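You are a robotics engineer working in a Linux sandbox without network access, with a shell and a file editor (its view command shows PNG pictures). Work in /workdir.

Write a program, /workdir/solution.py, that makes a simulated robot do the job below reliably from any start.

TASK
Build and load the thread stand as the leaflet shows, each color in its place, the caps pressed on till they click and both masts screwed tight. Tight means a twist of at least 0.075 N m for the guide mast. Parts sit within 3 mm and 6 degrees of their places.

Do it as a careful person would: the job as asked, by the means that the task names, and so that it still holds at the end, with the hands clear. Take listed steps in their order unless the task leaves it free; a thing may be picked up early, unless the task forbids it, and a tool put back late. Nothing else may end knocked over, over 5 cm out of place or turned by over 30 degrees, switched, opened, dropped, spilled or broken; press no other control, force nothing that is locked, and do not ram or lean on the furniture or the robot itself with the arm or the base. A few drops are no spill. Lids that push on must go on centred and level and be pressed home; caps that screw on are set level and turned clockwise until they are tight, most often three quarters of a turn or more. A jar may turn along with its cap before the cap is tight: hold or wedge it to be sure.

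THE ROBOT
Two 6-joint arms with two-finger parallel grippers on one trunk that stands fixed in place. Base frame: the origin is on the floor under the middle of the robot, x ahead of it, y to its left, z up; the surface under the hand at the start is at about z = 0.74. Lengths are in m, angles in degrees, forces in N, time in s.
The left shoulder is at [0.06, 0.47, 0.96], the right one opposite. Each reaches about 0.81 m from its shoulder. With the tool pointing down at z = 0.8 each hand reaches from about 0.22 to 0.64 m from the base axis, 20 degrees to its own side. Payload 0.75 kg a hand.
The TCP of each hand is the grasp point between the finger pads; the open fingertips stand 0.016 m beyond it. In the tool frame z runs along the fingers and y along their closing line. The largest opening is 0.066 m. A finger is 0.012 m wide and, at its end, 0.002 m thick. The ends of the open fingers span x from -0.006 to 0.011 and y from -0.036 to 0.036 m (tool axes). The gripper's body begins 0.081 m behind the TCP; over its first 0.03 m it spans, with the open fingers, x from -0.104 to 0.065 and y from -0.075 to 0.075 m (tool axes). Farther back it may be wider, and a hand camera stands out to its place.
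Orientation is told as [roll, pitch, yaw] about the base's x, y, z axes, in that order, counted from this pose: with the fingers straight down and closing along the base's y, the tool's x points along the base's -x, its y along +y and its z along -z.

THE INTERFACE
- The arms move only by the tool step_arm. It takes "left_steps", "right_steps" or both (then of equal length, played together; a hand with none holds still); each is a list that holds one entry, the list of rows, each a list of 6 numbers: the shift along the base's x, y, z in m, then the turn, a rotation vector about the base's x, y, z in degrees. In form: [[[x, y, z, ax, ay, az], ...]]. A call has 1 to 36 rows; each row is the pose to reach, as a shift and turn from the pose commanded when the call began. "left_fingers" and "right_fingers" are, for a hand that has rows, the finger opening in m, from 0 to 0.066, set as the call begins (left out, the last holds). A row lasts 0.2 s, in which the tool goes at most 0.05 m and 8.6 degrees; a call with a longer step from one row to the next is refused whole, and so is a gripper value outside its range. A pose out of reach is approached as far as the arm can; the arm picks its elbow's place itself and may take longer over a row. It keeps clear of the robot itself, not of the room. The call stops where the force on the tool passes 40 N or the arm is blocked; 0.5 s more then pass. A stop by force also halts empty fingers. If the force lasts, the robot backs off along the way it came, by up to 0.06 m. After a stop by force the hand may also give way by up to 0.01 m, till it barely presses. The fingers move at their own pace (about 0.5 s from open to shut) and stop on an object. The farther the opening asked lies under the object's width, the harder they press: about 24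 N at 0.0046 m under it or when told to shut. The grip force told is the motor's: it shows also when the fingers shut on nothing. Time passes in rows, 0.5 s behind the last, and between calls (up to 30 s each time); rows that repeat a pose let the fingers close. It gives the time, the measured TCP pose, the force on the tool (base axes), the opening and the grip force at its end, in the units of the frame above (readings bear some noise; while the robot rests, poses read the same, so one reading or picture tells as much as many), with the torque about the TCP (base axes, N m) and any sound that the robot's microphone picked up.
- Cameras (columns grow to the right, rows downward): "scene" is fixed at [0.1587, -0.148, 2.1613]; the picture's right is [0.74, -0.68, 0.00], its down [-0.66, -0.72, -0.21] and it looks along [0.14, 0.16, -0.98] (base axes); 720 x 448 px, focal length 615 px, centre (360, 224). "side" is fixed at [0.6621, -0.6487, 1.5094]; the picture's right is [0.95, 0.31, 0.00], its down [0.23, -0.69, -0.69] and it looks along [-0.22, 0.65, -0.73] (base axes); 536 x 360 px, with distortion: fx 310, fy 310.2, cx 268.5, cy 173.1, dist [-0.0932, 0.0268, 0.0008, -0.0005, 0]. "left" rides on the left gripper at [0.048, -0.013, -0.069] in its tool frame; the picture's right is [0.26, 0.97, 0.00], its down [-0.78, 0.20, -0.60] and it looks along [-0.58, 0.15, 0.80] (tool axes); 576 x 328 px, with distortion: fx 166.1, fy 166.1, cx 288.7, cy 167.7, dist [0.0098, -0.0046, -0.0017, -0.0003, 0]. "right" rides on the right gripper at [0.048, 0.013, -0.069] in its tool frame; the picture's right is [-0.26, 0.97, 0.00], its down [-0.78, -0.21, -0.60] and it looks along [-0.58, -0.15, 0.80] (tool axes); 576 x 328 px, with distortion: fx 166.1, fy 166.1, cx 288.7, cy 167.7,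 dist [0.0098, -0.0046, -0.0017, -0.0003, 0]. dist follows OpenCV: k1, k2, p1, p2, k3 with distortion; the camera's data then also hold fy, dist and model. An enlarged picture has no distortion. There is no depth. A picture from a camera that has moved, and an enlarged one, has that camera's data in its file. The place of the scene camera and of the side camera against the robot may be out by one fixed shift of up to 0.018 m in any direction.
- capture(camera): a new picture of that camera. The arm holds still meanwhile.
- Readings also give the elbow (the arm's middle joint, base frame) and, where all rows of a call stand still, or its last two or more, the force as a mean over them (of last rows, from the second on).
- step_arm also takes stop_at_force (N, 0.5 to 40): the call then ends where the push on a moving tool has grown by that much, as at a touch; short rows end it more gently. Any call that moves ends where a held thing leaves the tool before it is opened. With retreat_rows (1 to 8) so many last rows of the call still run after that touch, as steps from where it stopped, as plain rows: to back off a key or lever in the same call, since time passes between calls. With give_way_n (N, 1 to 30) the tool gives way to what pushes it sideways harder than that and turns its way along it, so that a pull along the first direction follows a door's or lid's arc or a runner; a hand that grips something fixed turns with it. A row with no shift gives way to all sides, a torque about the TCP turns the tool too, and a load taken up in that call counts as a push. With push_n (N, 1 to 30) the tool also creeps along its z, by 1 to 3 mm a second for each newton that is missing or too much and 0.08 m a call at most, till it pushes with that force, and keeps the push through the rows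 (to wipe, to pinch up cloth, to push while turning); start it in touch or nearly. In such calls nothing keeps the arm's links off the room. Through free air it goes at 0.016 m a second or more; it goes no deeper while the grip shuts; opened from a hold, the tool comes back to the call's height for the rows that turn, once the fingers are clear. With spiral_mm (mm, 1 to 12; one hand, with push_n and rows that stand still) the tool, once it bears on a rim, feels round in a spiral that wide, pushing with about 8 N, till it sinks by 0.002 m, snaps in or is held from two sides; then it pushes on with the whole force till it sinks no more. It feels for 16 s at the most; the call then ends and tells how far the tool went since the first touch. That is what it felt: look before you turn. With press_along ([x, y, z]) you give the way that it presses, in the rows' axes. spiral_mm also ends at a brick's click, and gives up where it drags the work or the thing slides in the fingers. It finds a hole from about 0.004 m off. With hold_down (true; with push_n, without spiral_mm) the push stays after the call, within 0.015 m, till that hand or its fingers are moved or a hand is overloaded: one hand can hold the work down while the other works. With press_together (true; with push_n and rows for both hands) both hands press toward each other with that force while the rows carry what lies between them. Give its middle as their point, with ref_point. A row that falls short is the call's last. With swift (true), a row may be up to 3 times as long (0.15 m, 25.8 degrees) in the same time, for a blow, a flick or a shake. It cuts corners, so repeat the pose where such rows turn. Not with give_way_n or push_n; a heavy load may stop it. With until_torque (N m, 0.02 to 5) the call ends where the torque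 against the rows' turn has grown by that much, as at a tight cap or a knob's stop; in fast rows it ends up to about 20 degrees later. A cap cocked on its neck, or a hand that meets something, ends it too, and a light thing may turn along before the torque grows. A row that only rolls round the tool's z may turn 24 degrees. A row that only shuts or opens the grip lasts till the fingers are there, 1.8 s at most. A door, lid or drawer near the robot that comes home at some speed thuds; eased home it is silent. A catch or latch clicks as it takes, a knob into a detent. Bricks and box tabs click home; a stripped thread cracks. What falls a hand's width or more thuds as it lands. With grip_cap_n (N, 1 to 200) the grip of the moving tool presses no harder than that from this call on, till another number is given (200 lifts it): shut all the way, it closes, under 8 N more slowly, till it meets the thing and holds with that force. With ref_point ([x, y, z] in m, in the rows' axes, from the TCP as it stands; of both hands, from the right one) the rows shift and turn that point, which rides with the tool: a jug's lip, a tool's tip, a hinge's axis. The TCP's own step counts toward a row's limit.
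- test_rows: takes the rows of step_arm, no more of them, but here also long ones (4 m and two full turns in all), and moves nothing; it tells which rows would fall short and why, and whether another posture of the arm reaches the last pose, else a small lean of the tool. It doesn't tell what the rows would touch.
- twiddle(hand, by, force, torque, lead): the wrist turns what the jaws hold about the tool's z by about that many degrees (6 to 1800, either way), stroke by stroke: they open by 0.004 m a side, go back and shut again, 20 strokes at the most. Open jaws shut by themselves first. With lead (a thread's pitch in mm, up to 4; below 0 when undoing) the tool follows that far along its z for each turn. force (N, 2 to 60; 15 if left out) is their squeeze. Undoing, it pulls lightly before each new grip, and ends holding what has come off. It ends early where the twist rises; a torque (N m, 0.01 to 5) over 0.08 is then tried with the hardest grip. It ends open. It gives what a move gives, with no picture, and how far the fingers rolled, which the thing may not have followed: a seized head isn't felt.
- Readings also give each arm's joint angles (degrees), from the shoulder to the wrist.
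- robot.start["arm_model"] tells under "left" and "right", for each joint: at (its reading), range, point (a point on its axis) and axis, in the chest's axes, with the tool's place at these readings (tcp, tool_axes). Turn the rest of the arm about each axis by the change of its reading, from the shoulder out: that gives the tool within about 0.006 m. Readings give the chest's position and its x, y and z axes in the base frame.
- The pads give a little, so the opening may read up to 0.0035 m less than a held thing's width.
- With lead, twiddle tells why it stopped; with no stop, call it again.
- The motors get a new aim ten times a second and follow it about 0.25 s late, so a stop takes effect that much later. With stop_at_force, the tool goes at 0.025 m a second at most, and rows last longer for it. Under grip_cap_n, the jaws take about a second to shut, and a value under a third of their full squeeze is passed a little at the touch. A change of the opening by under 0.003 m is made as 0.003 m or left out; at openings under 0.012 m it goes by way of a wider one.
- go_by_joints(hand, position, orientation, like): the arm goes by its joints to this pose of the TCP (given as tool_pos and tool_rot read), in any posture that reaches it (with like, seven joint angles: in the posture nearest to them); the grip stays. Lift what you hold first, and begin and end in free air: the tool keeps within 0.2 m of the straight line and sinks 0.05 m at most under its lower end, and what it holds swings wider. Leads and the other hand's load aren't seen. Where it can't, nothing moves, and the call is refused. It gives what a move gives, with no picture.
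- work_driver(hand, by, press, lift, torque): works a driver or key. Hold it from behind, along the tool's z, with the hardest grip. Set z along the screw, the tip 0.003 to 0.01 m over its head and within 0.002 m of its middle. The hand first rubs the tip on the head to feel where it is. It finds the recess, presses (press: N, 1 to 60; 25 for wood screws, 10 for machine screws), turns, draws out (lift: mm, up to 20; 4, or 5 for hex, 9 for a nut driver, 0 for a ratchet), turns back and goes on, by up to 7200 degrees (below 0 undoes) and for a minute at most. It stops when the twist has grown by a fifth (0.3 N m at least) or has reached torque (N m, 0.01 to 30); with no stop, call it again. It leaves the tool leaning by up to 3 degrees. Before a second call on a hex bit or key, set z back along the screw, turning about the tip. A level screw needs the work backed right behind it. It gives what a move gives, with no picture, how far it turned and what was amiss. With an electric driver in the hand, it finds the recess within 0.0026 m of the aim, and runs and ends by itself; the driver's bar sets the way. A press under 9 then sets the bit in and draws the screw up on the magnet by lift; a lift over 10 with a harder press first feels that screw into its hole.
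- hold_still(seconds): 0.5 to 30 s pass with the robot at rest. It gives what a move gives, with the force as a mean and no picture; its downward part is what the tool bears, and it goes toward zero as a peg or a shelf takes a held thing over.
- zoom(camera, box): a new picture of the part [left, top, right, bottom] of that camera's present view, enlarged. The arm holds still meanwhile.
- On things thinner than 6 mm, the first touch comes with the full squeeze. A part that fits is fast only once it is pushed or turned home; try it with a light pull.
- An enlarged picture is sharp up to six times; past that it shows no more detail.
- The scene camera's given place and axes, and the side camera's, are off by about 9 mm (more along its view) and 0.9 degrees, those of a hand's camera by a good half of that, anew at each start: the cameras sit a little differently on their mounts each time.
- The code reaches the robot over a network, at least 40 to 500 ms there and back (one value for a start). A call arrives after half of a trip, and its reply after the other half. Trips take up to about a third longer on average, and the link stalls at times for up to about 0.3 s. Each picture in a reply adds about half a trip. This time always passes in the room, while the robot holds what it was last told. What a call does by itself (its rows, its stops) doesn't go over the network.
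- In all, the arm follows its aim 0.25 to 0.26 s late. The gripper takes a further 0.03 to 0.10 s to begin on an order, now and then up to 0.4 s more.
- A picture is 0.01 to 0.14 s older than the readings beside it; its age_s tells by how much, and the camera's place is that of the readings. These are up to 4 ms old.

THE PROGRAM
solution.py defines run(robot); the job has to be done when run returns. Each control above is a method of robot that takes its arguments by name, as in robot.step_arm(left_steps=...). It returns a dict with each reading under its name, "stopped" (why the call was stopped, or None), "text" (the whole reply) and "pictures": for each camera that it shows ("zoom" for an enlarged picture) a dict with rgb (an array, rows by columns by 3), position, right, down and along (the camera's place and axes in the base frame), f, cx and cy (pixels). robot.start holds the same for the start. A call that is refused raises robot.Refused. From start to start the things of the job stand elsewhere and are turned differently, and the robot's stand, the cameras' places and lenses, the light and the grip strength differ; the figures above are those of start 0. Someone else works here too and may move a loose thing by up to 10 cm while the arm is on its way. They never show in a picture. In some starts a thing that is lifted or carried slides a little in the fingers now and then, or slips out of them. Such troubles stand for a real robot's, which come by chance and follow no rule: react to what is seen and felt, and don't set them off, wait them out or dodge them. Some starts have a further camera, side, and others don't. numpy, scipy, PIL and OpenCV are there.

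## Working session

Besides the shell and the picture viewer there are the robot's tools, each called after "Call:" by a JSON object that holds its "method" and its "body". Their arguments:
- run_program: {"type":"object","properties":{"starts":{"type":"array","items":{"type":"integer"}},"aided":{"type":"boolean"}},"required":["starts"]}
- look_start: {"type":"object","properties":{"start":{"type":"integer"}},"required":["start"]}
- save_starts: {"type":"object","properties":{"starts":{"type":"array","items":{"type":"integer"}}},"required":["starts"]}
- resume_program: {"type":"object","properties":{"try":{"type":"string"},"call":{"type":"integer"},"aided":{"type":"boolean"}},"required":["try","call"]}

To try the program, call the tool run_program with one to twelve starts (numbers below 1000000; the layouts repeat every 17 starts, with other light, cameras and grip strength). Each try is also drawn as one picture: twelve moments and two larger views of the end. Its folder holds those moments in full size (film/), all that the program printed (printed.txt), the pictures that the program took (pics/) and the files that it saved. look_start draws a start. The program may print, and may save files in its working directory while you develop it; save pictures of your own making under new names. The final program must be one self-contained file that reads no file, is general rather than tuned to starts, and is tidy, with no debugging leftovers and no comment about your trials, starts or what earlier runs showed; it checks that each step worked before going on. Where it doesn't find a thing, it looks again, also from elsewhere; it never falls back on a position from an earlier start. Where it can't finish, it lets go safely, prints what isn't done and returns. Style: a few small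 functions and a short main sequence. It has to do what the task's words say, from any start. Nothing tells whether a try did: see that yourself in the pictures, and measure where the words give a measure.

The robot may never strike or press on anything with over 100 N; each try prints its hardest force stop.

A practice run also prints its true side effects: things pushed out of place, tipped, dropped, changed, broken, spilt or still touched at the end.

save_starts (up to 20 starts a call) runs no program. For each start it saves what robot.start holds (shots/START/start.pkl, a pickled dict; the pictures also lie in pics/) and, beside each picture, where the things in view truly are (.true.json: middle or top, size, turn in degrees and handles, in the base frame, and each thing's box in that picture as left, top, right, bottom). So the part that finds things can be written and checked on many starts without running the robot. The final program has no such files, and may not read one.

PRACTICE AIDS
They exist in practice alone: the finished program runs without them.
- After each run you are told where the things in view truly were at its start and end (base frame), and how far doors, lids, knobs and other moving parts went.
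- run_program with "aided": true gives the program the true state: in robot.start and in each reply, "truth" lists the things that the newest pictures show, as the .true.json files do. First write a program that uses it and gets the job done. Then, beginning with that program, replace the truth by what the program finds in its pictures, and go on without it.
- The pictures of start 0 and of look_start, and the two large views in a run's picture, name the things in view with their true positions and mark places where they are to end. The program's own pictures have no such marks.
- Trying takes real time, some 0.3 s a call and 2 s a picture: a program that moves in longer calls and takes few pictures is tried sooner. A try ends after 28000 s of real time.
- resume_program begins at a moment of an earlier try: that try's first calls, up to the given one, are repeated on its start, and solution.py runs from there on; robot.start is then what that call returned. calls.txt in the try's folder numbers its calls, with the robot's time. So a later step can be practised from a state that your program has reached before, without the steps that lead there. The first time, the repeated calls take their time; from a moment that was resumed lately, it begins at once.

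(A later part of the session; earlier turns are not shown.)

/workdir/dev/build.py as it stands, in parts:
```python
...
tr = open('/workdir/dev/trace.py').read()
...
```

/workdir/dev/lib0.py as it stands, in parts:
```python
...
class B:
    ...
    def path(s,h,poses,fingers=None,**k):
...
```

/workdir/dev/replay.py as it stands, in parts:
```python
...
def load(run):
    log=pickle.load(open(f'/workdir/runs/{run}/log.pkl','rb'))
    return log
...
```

```bash
cd /workdir && cat dev/t_pin.py dev/trace.py dev/build.py dev/pics.py dev/mont.py dev/replay.py dev/t_collect.py /tmp/t4.py; ls runs; ls runs/017*
```

```text
KIND={'thread stand base':'base','thread guide':'guide','cone pin':'cone pin','spool pin':'spool pin','cone seat':'seat','thread cone':'cone','thread reel':'reel','wound bobbin':'bobbin'}
def setup(robot):
    rig=Rig(robot); w=rig.world
    for t in robot.start['truth']:
        k=KIND[t['name']]
        w.add(k,frame([*t['centre'][:2],t['foot_top_z'][0]],about(2,(t['yaw']+90)*DEG if k in('base','guide') else 0)),spread(4,.3,.1 if 'pin' not in k else 1,1 if k in('base','guide') else .01))
    for p in ([.634,-.232],[.512,-.457]): w.add('cap',frame([*p,TABLE]),spread(6,.3,.1))
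    w.add('block',frame([.40,-.264,TABLE],about(2,-10*DEG)),spread(5,.3,.1,1.5))
    for p in ([.282,-.39],[.548,-.296]): w.add('mast',frame([*p,.756],about(2,-22*DEG)@about(1,93.2*DEG)),np.r_[[.5*MM,6*MM,6*MM],[1.5*DEG,.3*DEG,.01*DEG]])
    w.add('leaflet',frame([.745,-.04,TABLE],about(2,-2*DEG)),spread(8,.3,.1,2))
    for h in SIDE:
        e=finger_edges(w.width[h]); v=rig.picture(h,put(w.tool(h),e.points),.012)
        w.observe(v,e,lambda x:w.tool(h,x),[],(),.6)
    for h in SIDE: rig.drive(h,[parked(h)])
    base=w.all('base')[0]; c=w.pose(base)[:3,3]
    for h,s in SIDE.items():
        for head,tilt in ((0,25),(50,25),(-45,25)):
            R=leaning(bearing(h,c)+s*head*DEG,tilt*DEG); travel(rig,h,w.joints(h,frame(c+[0,s*.05,0]-R@[0,0,.16],R)))
            look(rig,h,[base],least=.55)
        travel(rig,h,parked(h))
    return rig
def tr(name):
    return [(t['centre'],t['foot_top_z'],t['tilt']) for t in TR.get('truth',[]) if t['name']==name]
def put_in(rig,hand,thing,host,entry,final,T,deep=3*MM):
    w=rig.world; base=w.all('base')[0]
    R=(T@w.own(thing))[:3,:3]; heading=np.arctan2(R[1,0],R[0,0])
    def tool(p): return frame(p,about(2,heading))@inv(w.own(thing))
    top=lambda:put(w.pose(host),entry)
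    travel(rig,hand,w.joints(hand,tool(top()+.03*UP)))
    seen=[thing,host]+([base] if host is not base else [])
    pts=lambda:np.vstack([put(w.pose(thing),thing.shape.points),top()+np.array([[.02,.02,-.02],[-.02,-.02,-.02]])])
    w.loosen(thing,spread(.5,.5,.5)); look(rig,hand,seen,pts())
    glide(rig,hand,tool(top()+.008*UP)); look(rig,hand,seen,pts())
    for attempt in range(4):
        settle(rig,hand,tool(top()+.004*UP),w.own(thing)[:3,3],.5*MM)
        rig.picture(hand,top()[None],.02)
        z0=w.pose(thing)[2,3]-top()[2]
        r=glide(rig,hand,raised(w.tool(hand),-z0-.008),touching=True,pace=.1)
        print('entry',(w.pose(thing)[:3,3]-top())/MM,r[hand+'_ft_force'],r['text'].count('ound') and r['text'][-200:])
        rig.picture(hand,top()[None],.02)
        if w.pose(thing)[2,3]-top()[2]<-.005: break
        glide(rig,hand,tool(top()+.008*UP)); w.loosen(thing,spread(.5,.5,.5)); look(rig,hand,seen,pts())
    end=put(w.pose(base),final)
    r=glide(rig,hand,tool(end-deep*UP),touching=True,pace=.3)
    print('end',(w.pose(thing)[:3,3]-end)/MM,r[hand+'_ft_force'],r['text'].count('ound') and r['text'][-200:])
def let_go(rig,hand,thing):
    w=rig.world; base=w.all('base')[0]
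    rig.drive(hand,[w.q[hand]]); rig.fingers(hand,GRIPS[thing.kind][2]*MM)
    w.hand_over(thing,base,spread(1,1,1))
    glide(rig,hand,raised(w.tool(hand),.04)); look(rig,hand,[thing]); look(rig,hand,[base])
    print('now',thing,w.own(thing)[:3,3]/MM,w.own(thing)[:2,2]/DEG)
def move(rig,hand,thing,host,entry,final,rise=.03,tilts=(10,20,30,40,50),deep=3*MM,go=True):
    w=rig.world; base=w.all('base')[0]; heights,girth,opening=GRIPS[thing.kind]; things=obstacles(w,[thing]); t0=time.time()
    best=[]
    for t in tilts:
        g=grip_pose(heights[0]*MM,t*DEG)
        a=best_spin(w,hand,w.pose(thing),g,opening*MM,.05,things); b=best_spin(w,hand,w.pose(base)@frame(final),g,opening*MM,.1,things)
        best.append((a[0]+b[0]+t/60,t,g,a[1],b[1]))
    c,t,g,A,B=min(best,key=lambda b:b[0]); print('== #%d'%TR['calls'],thing,hand,'tilt',t,'cost %.1f'%c,'plan %.1fs'%(time.time()-t0))
    pick(rig,hand,thing,g,A,rise)
    put_in(rig,hand,thing,host,np.array(entry),np.array(final),B,deep)
    if go: let_go(rig,hand,thing)
def run(robot):
    TR['verbose']=1
    rig=setup(robot); w=rig.world; base=w.all('base')[0]; TR['verbose']=2
    for pin,xy in zip(w.all('cone pin')[:2],CONE_HOLES[1:]):
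        move(rig,'right',pin,base,np.r_[xy,21]*MM,np.r_[xy,7]*MM)
    travel(rig,'right',parked('right'))

# ---- dev only
import pickle, time, os, sys, traceback
np.set_printoptions(linewidth=220, suppress=True, precision=2)
TR = dict(n=0, calls=0, t0=time.time(), log=[], verbose=1, pics=0)
def fmt(x): return '[' + ' '.join('%.1f' % v for v in x) + ']'
def trace(kind, *a):
    if kind == 'see':
        view, shape, C, x, hiders, share, surprise, items = a
        TR['n'] += 1
        name = getattr(items[0], 'kind', 'finger').replace(' ', '_') if items else 'finger'
        uv0 = view.outline(shape, C, hiders, 9)[1]; uv = view.outline(shape, C @ twist(x), hiders, 6)[1]
        print('   see %d %s %s f%d n%d share %.2f sur %.1f d%s r%s' % (TR['n'], view.camera, name, view.f, len(uv), share, surprise, fmt(x[:3] / MM), fmt(x[3:] / DEG)))
        if TR.get('draw', 1):
            im = view.rgb.copy()
            for u, col in ((uv0, (255, 0, 0)), (uv, (0, 255, 0))):
                for p in u: cv2.circle(im, tuple(int(c) for c in p * 16), 11, col, -1, cv2.LINE_AA, 4)
            cv2.putText(im, '%d %s %s %.2f' % (TR['n'], view.camera, name, share), (4, 16), 0, .55, (0, 255, 255), 1, cv2.LINE_AA)
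            cv2.imwrite(TR.get('dir', '') + 'see_%04d.jpg' % TR['n'], im[..., ::-1], [cv2.IMWRITE_JPEG_QUALITY, 88])
    elif kind == 'drive':
        hand, slack, err, r = a
        if TR['verbose'] > 1 or r['stopped']:
            print('   drive #%d %s t%.0f slack %s err %s F %s w %.1f %s' % (TR['calls'], hand[0], r['clock'], np.round(slack / DEG, 2), np.round(err / DEG, 2), fmt(r[hand + '_ft_force']), r[hand + '_width'] / MM, r['stopped'] or ''))
    elif kind == 'settle':
        if TR['verbose'] > 1: print('   settle', a[0][0], np.round(a[1], 2), np.round(a[2], 2))
    else:
        print('#%d' % TR['calls'], kind, *a)
class Spy:
    "records every call; pictures are kept as png bytes"
    def __init__(s, robot):
        s.robot, s.start, s.Refused = robot, robot.start, robot.Refused
        TR['log'].append(('start', {}, s.pack(robot.start)))
    def pack(s, r):
        r = dict(r)
        r['pictures'] = {k: {**p, 'rgb': cv2.imencode('.jpg', p['rgb'], [cv2.IMWRITE_JPEG_QUALITY, 97, cv2.IMWRITE_JPEG_SAMPLING_FACTOR, cv2.IMWRITE_JPEG_SAMPLING_FACTOR_444])[1]} for k, p in r.get('pictures', {}).items()}
        return r
    def __getattr__(s, name):
        def f(**k):
            r = getattr(s.robot, name)(**k); TR['calls'] += 1
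            TR['log'].append((name, k, s.pack(r)))
            if 'truth' in r: TR['truth'] = r['truth']
            return r
        return f
def unpack(r):
    r = dict(r); r['pictures'] = {k: {**p, 'rgb': cv2.imdecode(p['rgb'], 1)} for k, p in r['pictures'].items()}; return r
def spied(main):
    def run(robot):
        try: main(Spy(robot))
        except Exception: traceback.print_exc(file=sys.stdout)
        finally:
            pickle.dump(TR['log'], open('log.pkl', 'wb')); print('real time %.0f s, cpu %.0f s, calls %d' % (time.time() - TR['t0'], time.process_time(), TR['calls']))
    return run
import sys, glob, re
"build.py [test.py | final]: joins src/*.py into solution.py (and dev/core.py for offline use)"
src = ''.join(open(f).read() for f in sorted(glob.glob('/workdir/src/*.py')))
arg = sys.argv[1] if len(sys.argv) > 1 else None
tr = open('/workdir/dev/trace.py').read()
open('/workdir/dev/core.py', 'w').write(src + tr)
if arg == 'final':
    out = ''.join(l for l in src.splitlines(True) if not l.rstrip().endswith('# DEV')).rstrip() + '\n'
elif arg == 'core':
    sys.exit()
else:
    out = src + tr + (open(arg).read() if arg else '') + '\nrun = spied(run)\n'
compile(out, 'solution.py', 'exec')
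open('/workdir/solution.py', 'w').write(out)
print(len(out.splitlines()), 'lines')
import sys; sys.path.insert(0,'/workdir/dev')
from bundle import *
"pics.py run cols scale call numbers..."
log=[l for l in load(sys.argv[1]) if l[0]!='note']; ims=[]
for n in map(int,sys.argv[4:]):
    p=unpack(log[n][2])['pictures']
    if not p: print(n,log[n][0],'no picture'); continue
    im=np.ascontiguousarray(list(p.values())[0]['rgb']); im=cv2.resize(im,(int(576*float(sys.argv[3])),int(328*float(sys.argv[3]))))
    cv2.putText(im,str(n),(4,16),0,.55,(0,255,255),1,cv2.LINE_AA); ims.append(im)
sheet(ims,int(sys.argv[2]))
import sys
from PIL import Image
# mont.py out cols scale files...
out,cols,scale=sys.argv[1],int(sys.argv[2]),float(sys.argv[3])
ims=[Image.open(f).convert('RGB') for f in sys.argv[4:]]
ims=[i.resize((int(i.width*scale),int(i.height*scale)),Image.LANCZOS) for i in ims]
w=max(i.width for i in ims);h=max(i.height for i in ims)
rows=(len(ims)+cols-1)//cols
M=Image.new('RGB',(w*cols,h*rows))
for k,i in enumerate(ims): M.paste(i,((k%cols)*w,(k//cols)*h))
M.save(out)
import sys; sys.path.insert(0,'/workdir/dev')
from core import *
import core
KIND={'thread stand base':'base','thread guide':'guide','cone pin':'cone pin','spool pin':'spool pin','cone seat':'seat','thread cone':'cone','thread reel':'reel','wound bobbin':'bobbin'}
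class Fake:
    def __init__(s,start): s.start=start
def load(run):
    log=pickle.load(open(f'/workdir/runs/{run}/log.pkl','rb'))
    return log
def views(log):
    "yields (index, rig, view)"
    rig=Rig(Fake(unpack(log[0][2]))); w=rig.world
    yield 0,rig,None
    for i,(name,args,r) in enumerate(log[1:],1):
        if name=='zoom':
            p=unpack(r)['pictures']['zoom']; c=args['camera']
            if c in SIDE: w.moved(c,polish(c,camera_pose(p)@inv(w.mount[c]),w.q[c]))
            yield i,rig,View(c,p)
        elif 'left_tool_pos' in r: rig.take(r)
def mosaic_of(log):
    s=unpack(log[0][2])['pictures']['scene']
    tiles=[unpack(r)['pictures']['zoom'] for n,a,r in log if n=='zoom' and a['camera']=='scene'][:9]
    whole={k:3*s[k] for k in ('f','cx','cy')}; size=tuple(3*np.array(s['rgb'].shape[1::-1]))
    rgb=cv2.resize(s['rgb'],size)
    for t in tiles:
        k=whole['f']/t['f']
        M=np.array([[k,0,whole['cx']-.5-k*(t['cx']-.5)],[0,k,whole['cy']-.5-k*(t['cy']-.5)]])
        cv2.warpAffine(t['rgb'],M,size,rgb,borderMode=cv2.BORDER_TRANSPARENT)
    return View('scene',{**whole,'rgb':rgb}),camera_pose(s)
def topdown(v,C,px=.002,x=(1.1,.2),y=(.75,-.75)):
    X,Y=np.meshgrid(np.arange(x[0],x[1],-px),np.arange(y[0],y[1],-px),indexing='ij')
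    uv=v.pixels(put(inv(C),np.dstack([X,Y,0*X+TABLE])))
    return cv2.remap(cv2.GaussianBlur(v.rgb,(0,0),px*400),uv.astype(np.float32),None,cv2.INTER_LINEAR)
def run(robot):
    TR['verbose']=0
    rig=Rig(robot); w=rig.world
    truth=[t for t in robot.start['truth'] if t['name']=='thread stand base'][0]
    for h,s in SIDE.items():
        for wd in (.066,.02):
            rig.drive(h,[w.q[h]],width=wd,rest=3)
            rig.picture(h,put(w.tool(h),[[0,-wd/2-.01,0],[0,wd/2+.01,0],[0,0,.02]]),.012)
        rig.drive(h,[np.array([-s*90,-35,130,0,85,0])*DEG],width=.066)
    H,W=rig.lens['scene']['rgb'].shape[:2]
    for i in range(3):
        for j in range(3):
            robot.zoom(camera='scene',box=[i*W//3,j*H//3,(i+1)*W//3,(j+1)*H//3])
    c=np.array(truth['centre'])
    rig.picture('scene',np.array([[.87,truth['centre'][1],.85]]),.17)
    for h,s in SIDE.items():
        for head,tilt,dist,dy in ((0,25,.17,0),(50,20,.15,.05),(-45,20,.15,0)):
            R=leaning(bearing(h,c)+s*head*DEG,tilt*DEG); T=frame(c+[0,s*dy,0]-R@[.0,0,dist],R)
            while joint_room(backward(h,T))<0: T[:3,3]+=.01*unit(SHOULDER[h]-T[:3,3])
            rig.drive(h,[backward(h,T)],rest=2)
            rig.picture(h,c+np.array([[x,y,0] for x in (-.07,.07) for y in (-.15,.15)]),.02)
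        rig.picture(h,np.array([[.87,truth['centre'][1],.85]]),.17)
        rig.drive(h,[np.array([-s*90,-35,130,0,85,0])*DEG])
import sys,glob; sys.path.insert(0,'/workdir/dev')
from replay import *
def yaws(step,lo=0,hi=360,T=np.eye(4)): return [frame(TABLE*UP,about(2,a*DEG))@T for a in np.arange(lo,hi,step)]
LIE=frame([0,0,16*MM],about(1,93.5*DEG))@frame([0,0,-14*MM]); LIE=frame([-.075,0,0])@LIE
R={'base':yaws(1.5),'leaflet':yaws(1.5,-30,30),'guide':[raised(T,.012) for T in yaws(1.5,0,180)],'block':yaws(3),'mast':yaws(2.5,T=LIE)}
for k in ('cone','seat','reel','cap','bobbin'): R[k]=yaws(400)
N={'base':1,'leaflet':1,'guide':1,'block':1,'mast':2,'cone':3,'seat':3,'reel':2,'cap':2,'bobbin':1}
ims=[]
for run in sorted(glob.glob('runs/01[12]_*'))[int(sys.argv[1]):int(sys.argv[2])]:
    v,C=mosaic_of(load(run[5:])); sc=Scan(v,C); im=v.rgb.copy(); print(run)
    for k in R:
        t0=time.time(); c=sc.candidates(SHAPES[k],R[k],N[k]+3)
        out=[]
        for T,m in c:
            sh=SHAPES[k]; x,H,share=fit(v,sh,inv(C)@T,np.diag(spread(1.5,4,.7,1)**2) if k!='mast' else np.diag(spread(2,2,1,.1)**2))
            out.append((share,m,T@twist(x)))
        print('  ',k,'%.1fs'%(time.time()-t0),' '.join('%.1f/%.2f'%(m,s) for s,m,T in out))
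        for s,m,T in sorted(out,key=lambda o:-o[0])[:N[k]]:
            for p in v.outline(SHAPES[k],inv(C)@T,(),5)[1]: cv2.circle(im,tuple(int(c) for c in p),2,(0,255,0),-1)
            cv2.putText(im,k,tuple(int(c) for c in v.pixels(put(inv(C),T[:3,3]))+20),0,1.2,(255,0,0),3)
    v.rgb=im; ims.append(topdown(v,C,.0016,(1.0,.2)))
cv2.imwrite('pics/m.png',np.vstack([np.hstack(ims[i:i+2]) for i in range(0,len(ims),2)])[...,::-1])
002_start0
003_start0
004_start2
005_start2
006_start2
007_start2
008_start2
009_start2
010_start2
011_start17
011_start18
011_start19
011_start20
011_start21
011_start22
011_start23
011_start24
011_start25
012_start26
012_start27
012_start28
012_start29
012_start30
012_start31
012_start32
012_start33
013_start28
014_start28
015_start28
016_start28
017_start28
018_start28
calls.txt
film
film.png
log.pkl
pics
printed.txt
see_0001.jpg
see_0002.jpg
see_0003.jpg
see_0004.jpg
see_0005.jpg
see_0006.jpg
see_0007.jpg
see_0008.jpg
see_0009.jpg
see_0010.jpg
see_0011.jpg
see_0012.jpg
see_0013.jpg
see_0014.jpg
see_0015.jpg
see_0016.jpg
see_0017.jpg
see_0018.jpg
see_0019.jpg
see_0020.jpg
see_0021.jpg
see_0022.jpg
see_0023.jpg
see_0024.jpg
see_0025.jpg
see_0026.jpg
see_0027.jpg
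see_0028.jpg
see_0029.jpg
see_0030.jpg
see_0031.jpg
see_0032.jpg
see_0033.jpg
see_0034.jpg
see_0035.jpg
see_0036.jpg
see_0037.jpg
see_0038.jpg
solution.py
```

View /workdir/start0/pics/000_scene.png

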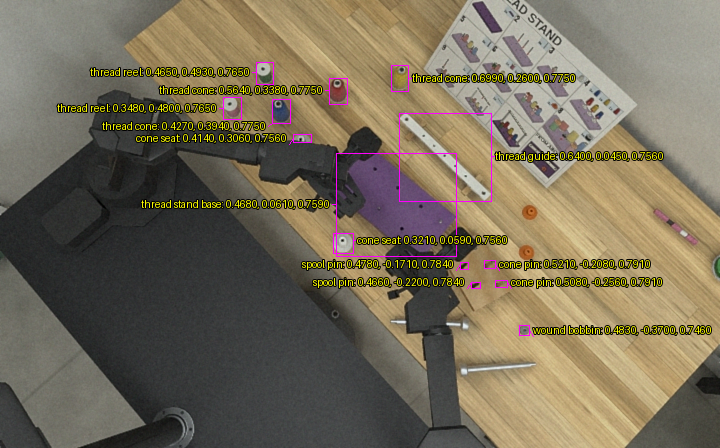

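```bash
cd /workdir && cat runs/017_start28/printed.txt | cut -c1-190 | tail -120
```

```text
   drive #42 r t82 slack [ 0.16  1.19 -0.06  0.01  0.34 -0.1 ] err [-0.01  0.09 -0.46  0.21  0.59 -0.3 ] F [2.3 0.7 3.5] w 6.7 
   settle r [ 0.12 -0.1  -0.92] [ 0.05 -0.24  0.1 ]
   drive #44 r t84 slack [ 0.12  1.36  0.61 -0.08 -0.57  0.25] err [-0.05  0.26  0.21  0.12 -0.32  0.05] F [-4.1 -4.2 6.7] w 6.7 
entry [ 1.    0.58 -4.2 ] [-4.1, -4.2, 6.7] 0
   drive #46 r t85 slack [-0.03 -1.91 -0.1  -0.24  0.12  0.03] err [ 0.14 -0.81  0.3  -0.44 -0.13  0.23] F [-1.4 0.3 -6.7] w 6.7 
   see 18 right cone_pin f282 n65 share 0.67 sur 0.8 d[0.0 0.4 -0.4] r[-0.1 0.2 0.0]
   see 19 right base f282 n146 share 0.83 sur 1.1 d[0.4 -0.2 0.5] r[-0.0 -0.0 -0.0]
   drive #48 r t87 slack [ 0.15  1.09 -0.34 -0.27  0.34  0.47] err [-0.02 -0.01 -0.74 -0.07  0.59  0.27] F [5.4 5.0 1.4] w 6.7 
   settle r [-1.84 -1.34 -3.97] [-0.08  0.17 -0.27]
   drive #49 r t89 slack [ 0.14  1.28  0.93 -0.36 -0.92  0.59] err [-0.03  0.18  0.53 -0.16 -0.67  0.39] F [-0.1 0.2 3.4] w 6.7 
   settle r [0.51 0.95 4.31] [-0.05 -0.04 -0.25]
   drive #50 r t90 slack [ 0.11  1.31  0.66 -0.11 -0.58 -0.06] err [-0.06  0.21  0.26  0.09 -0.33 -0.26] F [2.2 3.0 5.1] w 6.7 
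   settle r [0.34 1.   3.53] [ 0.04 -0.15  0.16]
   drive #51 r t92 slack [ 0.34  1.06  0.37 -0.84  0.02  0.73] err [ 0.17 -0.04 -0.03 -0.64  0.27  0.53] F [1.2 2.2 4.4] w 6.7 
   settle r [ 0.62  0.48 -0.22] [-0.3  -0.15  0.14]
   drive #52 r t94 slack [ 0.15  1.11 -0.17  0.27  0.31 -0.22] err [-0.02  0.01 -0.57  0.47  0.56 -0.42] F [3.0 1.9 2.3] w 6.7 
   settle r [-0.06 -1.4  -2.51] [ 0.21 -0.05 -0.01]
   drive #53 r t96 slack [ 0.13  1.08  0.92 -0.33 -0.8   0.39] err [-0.04 -0.02  0.52 -0.13 -0.55  0.19] F [1.2 1.6 5.0] w 6.7 
   settle r [0.25 0.91 2.24] [-0.04  0.06 -0.09]
   drive #54 r t97 slack [ 0.08  1.06  0.44 -0.04 -0.23  0.25] err [-0.09 -0.04  0.04  0.16  0.02  0.05] F [1.5 1.7 4.3] w 6.7 
   settle r [-0.07  0.41 -0.03] [ 0.05 -0.04 -0.26]
   drive #56 r t99 slack [ 0.17  1.41  0.31 -0.37  0.05  0.43] err [ 0.    0.31 -0.09 -0.17  0.3   0.23] F [1.7 0.8 6.9] w 6.7 
entry [ 1.05  1.65 -4.63] [1.7, 0.8, 6.9] 0
   drive #58 r t100 slack [ 0.04 -1.36 -0.85 -0.48  1.08  0.28] err [ 0.21 -0.26 -0.45 -0.68  0.83  0.48] F [1.1 2.4 -5.8] w 6.7 
   see 20 right cone_pin f283 n63 share 0.61 sur 0.7 d[-0.1 -0.1 0.2] r[-0.4 0.3 0.0]
   see 21 right base f283 n144 share 0.85 sur 0.6 d[-0.3 -0.1 0.0] r[0.0 0.0 -0.0]
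   drive #60 r t102 slack [ 0.3   1.04  0.31 -0.88 -0.49  0.76] err [ 0.13 -0.06 -0.09 -0.68 -0.24  0.56] F [4.1 4.4 2.4] w 6.7 
   settle r [-1.57 -1.26 -1.86] [-0.26  0.45  0.1 ]
   drive #61 r t104 slack [ 0.02  1.14  0.29  0.44  0.01 -0.31] err [-0.15  0.04 -0.11  0.64  0.26 -0.51] F [2.6 3.0 3.9] w 6.7 
   settle r [0.43 0.6  0.4 ] [ 0.23 -0.25 -0.15]
   drive #62 r t106 slack [ 0.07  1.14  0.73  0.06 -0.6   0.06] err [-0.1   0.04  0.33  0.26 -0.35 -0.14] F [2.4 2.9 2.1] w 6.7 
   settle r [0.39 0.7  2.08] [ 0.12 -0.05 -0.14]
   drive #63 r t107 slack [ 0.15  1.14  0.31 -0.13 -0.15  0.11] err [-0.02  0.04 -0.09  0.07  0.1  -0.09] F [3.0 3.3 3.4] w 6.7 
   settle r [-0.02  0.01  0.07] [ 0.02 -0.05  0.02]
   drive #65 r t109 slack [ 0.19  1.54  0.23 -0.41 -0.13  0.51] err [ 0.02  0.44 -0.17 -0.21  0.12  0.31] F [1.7 1.4 5.9] w 6.7 
entry [ 0.54  0.86 -4.13] [1.7, 1.4, 5.9] 0
   drive #67 r t111 slack [ 0.1  -1.41 -0.33 -0.8   0.53  0.58] err [ 0.27 -0.31  0.07 -1.    0.28  0.78] F [2.9 4.1 -6.1] w 6.7 
   see 22 right cone_pin f282 n64 share 0.64 sur 0.5 d[-0.0 -0.1 -0.3] r[-0.2 0.0 -0.0]
   see 23 right base f282 n140 share 0.83 sur 0.8 d[0.3 -0.0 0.3] r[0.0 -0.0 -0.0]
   drive #69 r t113 slack [ 0.17  2.12  0.62 -0.41 -0.64  0.42] err [-0.    1.02  0.22 -0.21 -0.39  0.22] F [1.3 -0.8 9.4] w 6.7 
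end [2.14 2.79 9.11] [1.3, -0.8, 9.4] 0
   drive #70 r t114 slack [ 0.01  1.13  0.29  0.64 -0.04 -0.5 ] err [-0.16  0.03 -0.11  0.84  0.21 -0.7 ] F [5.3 4.9 4.6] w 6.7 
   drive #72 r t117 slack [ 0.21 -1.15 -0.12 -0.63 -0.01  0.59] err [ 0.04 -0.05  0.28 -0.83 -0.26  0.79] F [-1.1 -0.5 -5.9] w 25.6 
   see 24 right cone_pin f443 n106 share 0.63 sur 2.8 d[2.0 -1.1 -2.5] r[0.1 -0.4 0.0]
   see 25 right base f172 n101 share 0.79 sur 1.0 d[0.2 0.6 0.4] r[0.1 -0.0 -0.0]
now cone pin [36.34  0.7  12.87] [-0.95 -0.38]
== #74 cone pin right tilt 10 cost 0.6 plan 2.0s
   drive #75 r t123 slack [ 0.08  2.05  0.35  0.24 -0.16 -0.27] err [ 0.25  0.95 -0.05  0.04  0.09 -0.07] F [2.1 0.5 4.8] w 25.6 
   see 26 right cone_pin f643 n117 share 0.85 sur 0.7 d[-0.9 0.5 -0.5] r[0.1 -0.3 -0.0]
   drive #77 r t125 slack [ 0.13  1.04  0.54  0.16 -0.32  0.13] err [-0.04 -0.06  0.14 -0.04 -0.07  0.33] F [1.7 0.3 4.7] w 25.6 
   see 27 right cone_pin f567 n135 share 0.84 sur 0.6 d[-0.0 0.2 -0.2] r[-0.1 0.1 0.0]
   drive #79 r t127 slack [ 0.22  0.89  0.75  0.17 -0.65 -0.05] err [ 0.05 -0.21  0.35 -0.03 -0.4   0.15] F [1.5 0.7 4.5] w 25.6 
   settle r [ 0.56  0.05 -0.18] [-0.08  0.25 -0.08]
#80 grip cone pin 6.7 29.5
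   drive #81 r t130 slack [ 0.11 -0.99 -0.31  0.28 -0.2  -0.32] err [-0.06  0.11  0.09  0.48 -0.45 -0.52] F [-0.7 -0.6 -6.6] w 6.7 
   see 28 right cone_pin f486 n109 share 0.81 sur 0.7 d[-0.5 0.5 -0.5] r[0.1 0.5 0.0]
#82 held [-0.85 -0.15 -0.15] [ -0.12   0.29 -40.17] 6.7
   drive #83 r t134 slack [ 0.26  0.84  0.18 -0.49  0.01  0.58] err [ 0.09 -0.26 -0.22 -0.29  0.26  0.38] F [3.2 1.5 4.1] w 6.7 
   see 29 right cone_pin f350 n79 share 0.75 sur 0.1 d[0.0 0.0 -0.0] r[0.0 -0.0 0.0]
   see 30 right base f350 n140 share 0.76 sur 1.3 d[-0.2 -0.4 -1.0] r[0.0 0.0 0.1]
   drive #85 r t136 slack [ 0.22  1.04  0.33 -0.32 -0.08  0.11] err [ 0.05 -0.06 -0.07 -0.12  0.17 -0.09] F [3.0 2.0 3.1] w 6.7 
   see 31 right cone_pin f354 n82 share 0.59 sur 0.3 d[-0.1 -0.1 0.1] r[-0.0 -0.0 -0.0]
   see 32 right base f354 n111 share 0.81 sur 1.1 d[-0.1 0.5 0.2] r[0.1 0.1 0.0]
   drive #87 r t138 slack [ 0.08  1.17 -0.07  0.17  0.26 -0.21] err [-0.09  0.07 -0.47 -0.03  0.51 -0.01] F [-2.0 -2.0 2.6] w 6.7 
   settle r [-0.79  0.79 -1.65] [-0.05 -0.12 -0.07]
   drive #88 r t139 slack [ 0.18  1.    0.58  0.17 -0.61 -0.24] err [ 0.01 -0.1   0.18 -0.03 -0.36 -0.04] F [1.1 0.1 1.9] w 6.7 
   settle r [-0.85 -0.62 -0.27] [-0.03  0.28  0.05]
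   drive #89 r t141 slack [ 0.28  0.91 -0.1   0.    0.15  0.06] err [ 0.11 -0.19 -0.5  -0.2   0.4   0.26] F [-11.4 -10.9 -0.7] w 6.7 
   settle r [-1.12 -1.4  -4.59] [-0.17  0.29 -0.07]
   drive #90 r t143 slack [ 0.14  0.97  0.91  0.32 -0.51 -0.43] err [-0.03 -0.13  0.51  0.12 -0.26 -0.23] F [5.3 4.9 2.5] w 6.7 
   settle r [1.14 0.79 1.34] [ 0.1  -0.12  0.15]
   drive #91 r t144 slack [0.22 1.01 0.11 0.08 0.03 0.15] err [ 0.05 -0.09 -0.29 -0.12  0.28  0.35] F [4.9 3.8 2.5] w 6.7 
   settle r [-0.47 -0.5  -2.44] [-0.1   0.1  -0.26]
   drive #92 r t146 slack [ 0.08  1.24  0.75  0.36 -0.61 -0.61] err [-0.09  0.14  0.35  0.16 -0.36 -0.41] F [3.6 3.4 3.3] w 6.7 
   settle r [0.36 0.8  3.13] [ 0.13 -0.12  0.25]
   drive #93 r t147 slack [ 0.16  1.17  0.3  -0.07 -0.2  -0.05] err [-0.01  0.07 -0.1  -0.27  0.05  0.15] F [5.0 4.3 3.2] w 6.7 
   settle r [-1.03  0.95  0.11] [-0.26 -0.01 -0.07]
   drive #94 r t149 slack [ 0.25  1.15  0.81  0.49 -0.6  -0.3 ] err [ 0.08  0.05  0.41  0.29 -0.35 -0.1 ] F [3.3 3.0 2.9] w 6.7 
   settle r [ 2.12 -1.01  2.65] [ 0.28 -0.11  0.06]
   drive #96 r t151 slack [ 0.14  1.4   0.75 -0.12 -0.43 -0.01] err [-0.03  0.3   0.35 -0.32 -0.18  0.19] F [2.0 1.2 6.9] w 6.7 
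entry [ 2.72  2.13 -3.  ] [2.0, 1.2, 6.9] 0
   drive #98 r t152 slack [-0.03 -1.4  -0.66  0.1   0.42  0.03] err [ 0.14 -0.3  -0.26 -0.1   0.17  0.23] F [-0.8 0.7 -6.0] w 6.7 
   see 33 right cone_pin f361 n83 share 0.58 sur 1.1 d[-0.0 -0.4 0.2] r[-0.4 0.1 -0.0]
   see 34 right base f361 n96 share 0.84 sur 1.0 d[-0.1 -0.4 0.5] r[-0.0 0.1 -0.0]
   drive #100 r t154 slack [ 0.18  1.34  0.42 -0.32 -0.2   0.16] err [ 0.01  0.24  0.02 -0.52  0.05  0.36] F [4.0 4.9 3.3] w 6.7 
   settle r [-0.58  2.5   2.67] [-0.48 -0.31 -0.15]
   drive #101 r t156 slack [ 0.16  1.22  0.3   0.4  -0.16 -0.36] err [-0.01  0.12 -0.1   0.2   0.09 -0.16] F [2.3 2.8 3.3] w 6.7 
   settle r [ 0.73 -0.41  0.77] [ 0.18 -0.12  0.07]
   drive #102 r t158 slack [ 0.1   1.2   0.46  0.17 -0.1  -0.21] err [-0.07  0.1   0.06 -0.03  0.15 -0.01] F [3.4 1.6 3.6] w 6.7 
   settle r [0.56 1.62 1.51] [-0.04 -0.32 -0.04]
   drive #103 r t159 slack [ 0.24  0.96  0.63  0.16 -0.62 -0.19] err [ 0.07 -0.14  0.23 -0.04 -0.37  0.01] F [2.5 2.6 4.3] w 6.7 
   settle r [-0.36 -1.   -0.38] [-0.03  0.28  0.07]
   drive #104 r t161 slack [ 0.11  0.96  0.29  0.27 -0.08 -0.25] err [-0.06 -0.14 -0.11  0.07  0.17 -0.05] F [4.4 2.3 3.4] w 6.7 
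   settle r [-0.43 -0.03 -2.01] [ 0.05  0.09 -0.04]
   drive #105 r t162 slack [ 0.14  0.87  0.15  0.37  0.04 -0.26] err [-0.03 -0.23 -0.25  0.17  0.29 -0.06] F [5.5 4.5 2.1] w 6.7 
   settle r [-0.35 -0.95 -3.58] [ 0.15  0.19 -0.04]
   drive #106 r t164 slack [ 0.21  1.03  0.12  0.02 -0.19 -0.05] err [ 0.04 -0.07 -0.28 -0.18  0.06  0.15] F [7.1 4.5 2.8] w 6.7 
   settle r [-1.49 -0.8  -2.29] [-0.16  0.29 -0.04]
   drive #107 r t166 slack [ 0.16  1.07  1.1   0.38 -0.8  -0.27] err [-0.01 -0.03  0.7   0.18 -0.55 -0.07] F [5.8 4.0 2.9] w 6.7 
   settle r [1.54 0.38 3.36] [ 0.16 -0.11 -0.02]
   drive #109 r t167 slack [ 0.17  1.7   0.07  0.1  -0.08 -0.04] err [ 0.    0.6  -0.33 -0.1   0.17  0.16] F [-1.0 -2.1 3.6] w 6.7 
entry [ 1.9   1.07 -3.61] [-1.0, -2.1, 3.6] 0
   drive #111 r t169 slack [-0.1  -0.91 -0.73  0.13  0.7  -0.06] err [ 0.07  0.19 -0.33 -0.07  0.45  0.14] F [-0.5 -0.9 -5.2] w 6.7 
   see 35 right cone_pin f347 n80 share 0.57 sur 0.6 d[-0.2 -0.3 0.2] r[-0.1 -0.0 -0.0]
   see 36 right base f347 n120 share 0.78 sur 0.8 d[-0.0 -0.2 0.2] r[0.1 -0.0 0.1]
   drive #113 r t171 slack [ 0.14  1.26  0.54 -0.04 -0.32 -0.21] err [-0.03  0.16  0.14 -0.24 -0.07 -0.01] F [3.5 2.7 3.5] w 6.7 
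   settle r [-0.21  1.81  2.37] [-0.23 -0.22  0.07]
   drive #114 r t172 slack [ 0.21  1.29  0.09  0.04 -0.01 -0.16] err [ 0.04  0.19 -0.31 -0.16  0.24  0.04] F [3.1 2.3 4.3] w 6.7 
   settle r [-0.25  0.2   0.31] [-0.14 -0.12  0.06]
   drive #116 r t174 slack [ 0.23  0.98  0.91  0.05 -0.67  0.32] err [ 0.06 -0.12  0.51 -0.15 -0.42  0.52] F [0.3 -1.0 3.3] w 6.7 
entry [ 0.44  0.25 -6.59] [0.3, -1.0, 3.3] 0
   drive #118 r t176 slack [ 0.24  1.16  0.74 -0.14 -0.56  0.74] err [ 0.07  0.06  0.34 -0.19 -0.31  0.54] F [3.1 2.4 9.2] w 6.7 
end [ 0.67  0.64 -0.59] [3.1, 2.4, 9.2] 0
   drive #119 r t177 slack [ 0.18  1.1   0.41 -0.14 -0.27  0.22] err [ 0.01  0.    0.01 -0.   -0.02  0.02] F [-4.3 -2.7 5.8] w 6.7 
   drive #121 r t180 slack [ 0.17 -1.07  0.05 -0.33  0.17  0.32] err [ 0.    0.03  0.45 -0.19 -0.08  0.12] F [12.1 9.3 -2.0] w 25.6 
   see 37 right cone_pin f719 n154 share 0.76 sur 2.6 d[0.1 0.6 3.3] r[-0.1 -0.0 -0.0]
   see 38 right base f261 n156 share 0.86 sur 1.0 d[-0.1 -0.2 -0.7] r[-0.0 0.0 0.0]
now cone pin [ 34.54 -70.15   6.48] [0.32 0.28]
   drive #124 r t186 slack [ 1.25  0.73  1.05 -0.43 -0.54  1.1 ] err [ 1.08  1.83  0.65 -0.23 -0.79  0.9 ] F [0.5 7.5 3.3] w 25.6 
real time 167 s, cpu 20 s, calls 124
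```

View /workdir/runs/017_start28/film.png

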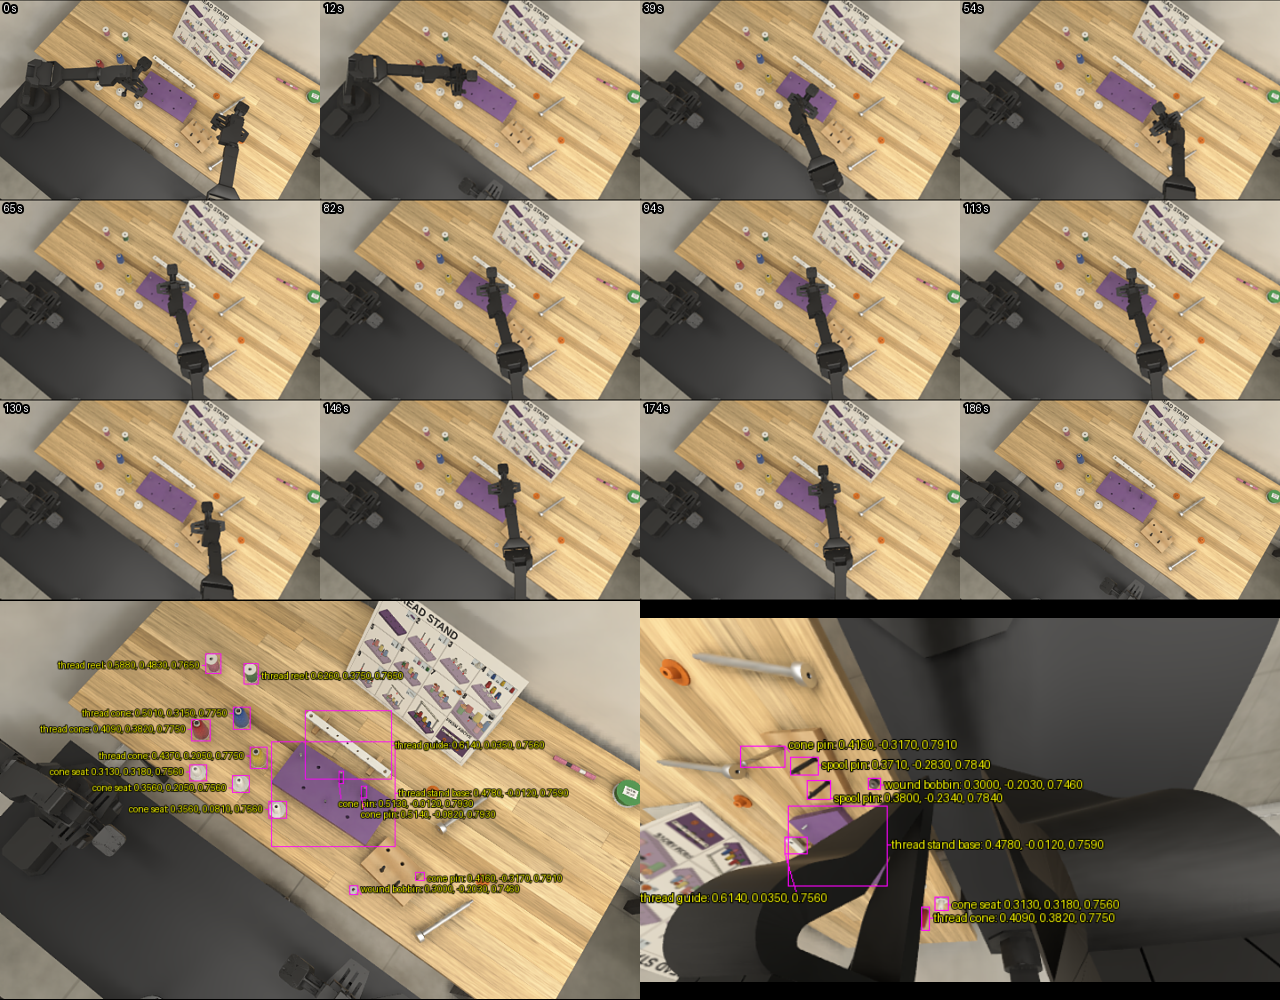

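```bash
cd /workdir && for d in runs/011_* runs/012_*; do echo $d $(stat -c %y $d/log.pkl | cut -c12-19) $(stat -c %y $d/film.png | cut -c12-19) $(tail -1 $d/printed.txt); done; nproc; free -g | head -2; cat runs/017_start28/calls.txt | head -20
```

```text
runs/011_start17 23:19:12 00:00:00 real time 38 s, cpu 1 s, calls 36
runs/011_start18 23:19:37 00:00:00 real time 32 s, cpu 1 s, calls 36
runs/011_start19 23:19:14 00:00:00 real time 40 s, cpu 1 s, calls 36
runs/011_start20 23:19:14 00:00:00 real time 41 s, cpu 1 s, calls 36
runs/011_start21 23:19:15 00:00:00 real time 41 s, cpu 1 s, calls 36
runs/011_start22 23:19:26 00:00:00 real time 34 s, cpu 1 s, calls 36
runs/011_start23 23:19:26 00:00:00 real time 34 s, cpu 1 s, calls 36
runs/011_start24 23:19:23 00:00:00 real time 31 s, cpu 1 s, calls 36
runs/011_start25 23:19:23 00:00:00 real time 31 s, cpu 1 s, calls 36
runs/012_start26 23:20:49 00:00:00 real time 32 s, cpu 1 s, calls 36
runs/012_start27 23:20:54 00:00:00 real time 38 s, cpu 1 s, calls 36
runs/012_start28 23:20:49 00:00:00 real time 33 s, cpu 1 s, calls 36
runs/012_start29 23:20:36 00:00:00 real time 34 s, cpu 1 s, calls 36
runs/012_start30 23:20:55 00:00:00 real time 41 s, cpu 1 s, calls 36
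runs/012_start31 23:20:36 00:00:00 real time 34 s, cpu 1 s, calls 36
runs/012_start32 23:20:35 00:00:00 real time 33 s, cpu 1 s, calls 36
runs/012_start33 23:20:36 00:00:00 real time 35 s, cpu 1 s, calls 36
2
               total        used        free      shared  buff/cache   available
Mem:               3           0           3           0           0           3
1 0.1 s zoom
2 1.3 s zoom
3 5.4 s step_arm
4 8.6 s step_arm
5 12.5 s step_arm
6 12.6 s zoom
7 19.0 s step_arm
8 19.1 s zoom
9 23.6 s step_arm
10 23.8 s zoom
11 28.4 s step_arm
12 32.3 s step_arm
13 32.4 s zoom
14 38.8 s step_arm
15 38.9 s zoom
16 43.4 s step_arm
17 43.5 s zoom
18 48.2 s step_arm
19 54.5 s step_arm
20 54.6 s zoom
```

```bash
cd /workdir && python3 dev/build.py core && cat > /tmp/t5.py <<'E'
import sys,glob; sys.path.insert(0,'/workdir/dev')
from replay import *
for run in sorted(glob.glob('runs/01[12]_*')):
    log=load(run[5:]); tr={}
    for l in log:
        for t in l[2].get('truth',[]): tr[(t['name'],tuple(np.round(t['centre'][:2],2)))]=t
    g=[t for t in tr.values() if t['name']=='thread guide'][0]; b=[t for t in tr.values() if t['name']=='thread stand base'][0]
    print(run[-2:],'base',b['centre'][:2],b['yaw']+90,'guide',g['centre'][:2],g['yaw']+90,'dx %.0f dy %.0f'%((g['centre'][0]-b['centre'][0])*1e3,(g['centre'][1]-b['centre'][1])*1e3),len(tr))
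am=log[0][2]['arm_model']['right']
print([ (j['range']) for j in (am['joints'] if isinstance(am,dict) else am)])
E
python3 /tmp/t5.py; /usr/bin/time -v python3 /tmp/t4.py 0 2 2>&1 | egrep -v "^\s+(Average|Major|Minor|Vol|Invol|Swaps|File|Socket|Signals|Page|Exit|Percent|System|Command)"
```

```text
17 base [0.468, 0.061] 6.0 guide [0.64, 0.045] 1.0 dx 172 dy -16 16
18 base [0.468, -0.067] 4.0 guide [0.604, -0.097] 3.0 dx 136 dy -30 16
19 base [0.465, 0.05] 0.0 guide [0.602, -0.007] 4.0 dx 137 dy -57 16
20 base [0.473, -0.047] 0.0 guide [0.616, -0.02] 12.0 dx 143 dy 27 16
21 base [0.475, -0.008] 179.0 guide [0.617, -0.019] 10.0 dx 142 dy -11 16
22 base [0.47, -0.112] 0.0 guide [0.616, -0.084] -15.0 dx 146 dy 28 16
23 base [0.471, -0.091] 3.0 guide [0.604, -0.09] -1.0 dx 133 dy 1 16
24 base [0.47, 0.039] -6.0 guide [0.641, -0.033] -10.0 dx 171 dy -72 16
25 base [0.475, -0.112] 1.0 guide [0.598, -0.085] -2.0 dx 123 dy 27 16
26 base [0.476, -0.072] -3.0 guide [0.62, -0.111] -4.0 dx 144 dy -39 16
27 base [0.461, -0.058] -1.0 guide [0.605, -0.05] 0.0 dx 144 dy 8 16
28 base [0.478, -0.012] 1.0 guide [0.614, 0.035] -4.0 dx 136 dy 47 16
29 base [0.476, 0.024] -1.0 guide [0.604, -0.007] -1.0 dx 128 dy -31 16
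30 base [0.519, -0.019] -1.0 guide [0.647, -0.118] 4.0 dx 128 dy -99 16
31 base [0.509, -0.17] 4.0 guide [0.697, -0.132] -9.0 dx 188 dy 38 16
32 base [0.465, -0.05] 0.0 guide [0.621, -0.044] -2.0 dx 156 dy 6 16
33 base [0.525, -0.12] -1.0 guide [0.66, -0.068] 4.0 dx 135 dy 52 16
bash: line 105: /usr/bin/time: No such file or directoryTraceback (most recent call last):
  File "/tmp/t5.py", line 10, in <module>
    print([ (j['range']) for j in (am['joints'] if isinstance(am,dict) else am)])
                                   ~~^^^^^^^^^^
KeyError: 'joints'
```

```bash
cd /workdir && python3 - <<'E'
import sys; sys.path.insert(0,'/workdir/dev')
from replay import *
log=load('012_start28'); am=log[0][2]['arm_model']['right']
print(am.keys() if isinstance(am,dict) else am)
for k,v in am.items(): print(k,v)
E
time python3 /tmp/t4.py 0 4
```

```text
dict_keys(['at', 'range', 'point', 'axis', 'slides', 'tcp', 'tool_axes'])
at [19.41, 7.28, 0.0, 95.24, 0.02, 78.14, 19.21]
range [[-175.0, 175.0], [-104.0, 70.0], [0.0, 0.0], [2.0, 178.0], [-175.0, 175.0], [-105.0, 126.0], [-175.0, 175.0]]
point [[0.06, -0.47, -0.0481], [0.06, -0.47, 0.0], [0.06, -0.47, 0.0], [0.1516, -0.4377, 0.29], [0.3357, -0.3729, 0.2467], [0.4278, -0.3404, 0.225], [0.4267, -0.3408, 0.1203]]
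axis [[0.0, 0.0, 1.0], [-0.3323, 0.9432, 0.0], [0.0, 0.0, 0.0], [-0.3323, 0.9432, 0.0], [0.9208, 0.3244, -0.2167], [-0.3322, 0.9432, 0.0004], [-0.011, -0.0034, -0.9999]]
slides [False, False, False, False, False, False, False]
tcp [0.4257, -0.3411, 0.0253]
tool_axes [[-0.9999, -0.0025, 0.0102], [-0.0025, 1.0, -0.0034], [-0.0102, -0.0034, -0.9999]]
runs/011_start17
   base 15.4s 6.0/0.82 3.6/0.24 3.5/0.36 3.4/0.46
   leaflet 2.5s 5.6/0.82 4.5/0.55 4.3/0.42 4.2/0.30
   guide 5.1s 6.0/0.86 4.3/0.66 4.2/0.66 4.2/0.39
   block 4.4s 5.4/0.78 4.6/0.49 4.6/0.48 4.4/0.41
   mast 4.6s 5.5/0.38 5.4/0.38 5.4/0.34 5.3/0.64 5.2/0.45
   cone 1.0s 7.1/0.80 6.9/0.80 6.9/0.59 5.6/0.28 5.2/0.28 5.2/0.29
   seat 0.1s 7.4/0.80 6.9/0.73 6.9/0.76 5.4/0.34 5.3/0.35 5.2/0.27
   reel 0.7s 6.9/0.78 6.8/0.84 6.1/0.26 6.0/0.30 6.0/0.35
   cap 0.1s 7.5/0.84 7.4/0.84 7.0/0.48 6.7/0.44 6.6/0.41
   bobbin 0.1s 7.9/0.75 7.5/0.47 7.5/0.43 7.5/0.54
runs/011_start18
   base 15.5s 6.2/0.85 3.7/0.13 3.6/0.27 3.5/0.28
   leaflet 2.3s 4.7/0.38 4.2/0.24 4.2/0.23 4.1/0.19
   guide 5.0s 6.7/0.99 4.6/0.37 4.5/0.41 4.5/0.38
   block 4.0s 5.1/0.78 4.3/0.29 4.3/0.32 4.2/0.28
   mast 4.7s 6.2/0.74 5.0/0.29 5.0/0.52 4.8/0.23 4.7/0.33
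   cone 1.0s 6.9/0.78 6.8/0.66 6.6/0.79 5.1/0.23 5.0/0.26 5.0/0.26
   seat 0.1s 7.4/0.91 7.1/0.80 6.9/0.78 5.4/0.24 5.4/0.21 5.2/0.26
   reel 0.7s 6.8/0.84 6.7/0.87 5.7/0.30 5.4/0.23 5.0/0.28
   cap 0.1s 7.3/0.83 7.1/0.79 7.1/0.42 6.8/0.49 6.6/0.53
   bobbin 0.1s 7.3/0.40 7.0/0.43 6.9/0.79 6.6/0.31
runs/011_start19
   base 15.8s 6.5/0.70 3.7/0.29 3.6/0.27 3.5/0.09
   leaflet 2.1s 3.5/0.43 3.5/0.38 3.4/0.18 3.3/0.20
   guide 3.3s 7.0/0.78 4.7/0.54 4.5/0.52 3.9/0.38
   block 3.4s 5.0/0.72 3.8/0.46 3.8/0.29 3.7/0.24
   mast 3.6s 5.1/0.45 4.9/0.38 4.7/0.72 4.6/0.35 4.6/0.21
   cone 0.8s 7.7/0.83 7.1/0.75 6.0/0.59 5.5/0.35 5.2/0.35 5.1/0.30
   seat 0.1s 7.7/0.31 7.2/0.86 7.0/0.83 6.8/0.79 5.9/0.31 5.0/0.31
   reel 0.6s 7.7/0.78 7.4/0.80 7.0/0.28 5.5/0.29 5.4/0.35
   cap 0.1s 7.6/0.43 7.5/0.43 7.3/0.87 7.0/0.77 6.5/0.50
   bobbin 0.1s 7.7/0.38 7.6/0.43 7.4/0.46 7.0/0.84
runs/011_start20
   base 12.9s 6.8/0.70 3.9/0.32 3.8/0.28 3.8/0.31
   leaflet 1.9s 5.0/0.56 4.2/0.44 4.2/0.31 4.1/0.42
   guide 4.0s 7.0/0.77 5.2/0.47 4.7/0.50 4.4/0.34
   block 3.2s 5.8/0.85 4.9/0.56 4.6/0.55 4.4/0.33
   mast 3.5s 6.3/0.82 5.6/0.34 5.5/0.74 5.3/0.33 5.3/0.41
   cone 0.7s 8.0/0.84 7.2/0.75 6.7/0.60 6.4/0.42 6.4/0.43 6.0/0.34
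   seat 0.1s 7.8/0.46 7.5/0.92 7.5/0.84 7.3/0.90 6.6/0.32 6.2/0.31
   reel 0.5s 8.0/0.23 7.4/0.67 7.2/0.82 6.7/0.85 6.4/0.25
   cap 0.1s 8.0/0.36 7.4/0.39 7.4/0.45 7.3/0.89 7.2/0.80
   bobbin 0.1s 8.0/0.89 8.0/0.47 7.8/0.48 7.8/0.47
real	2m5.558s
user	2m1.672s
sys	0m4.869s
```

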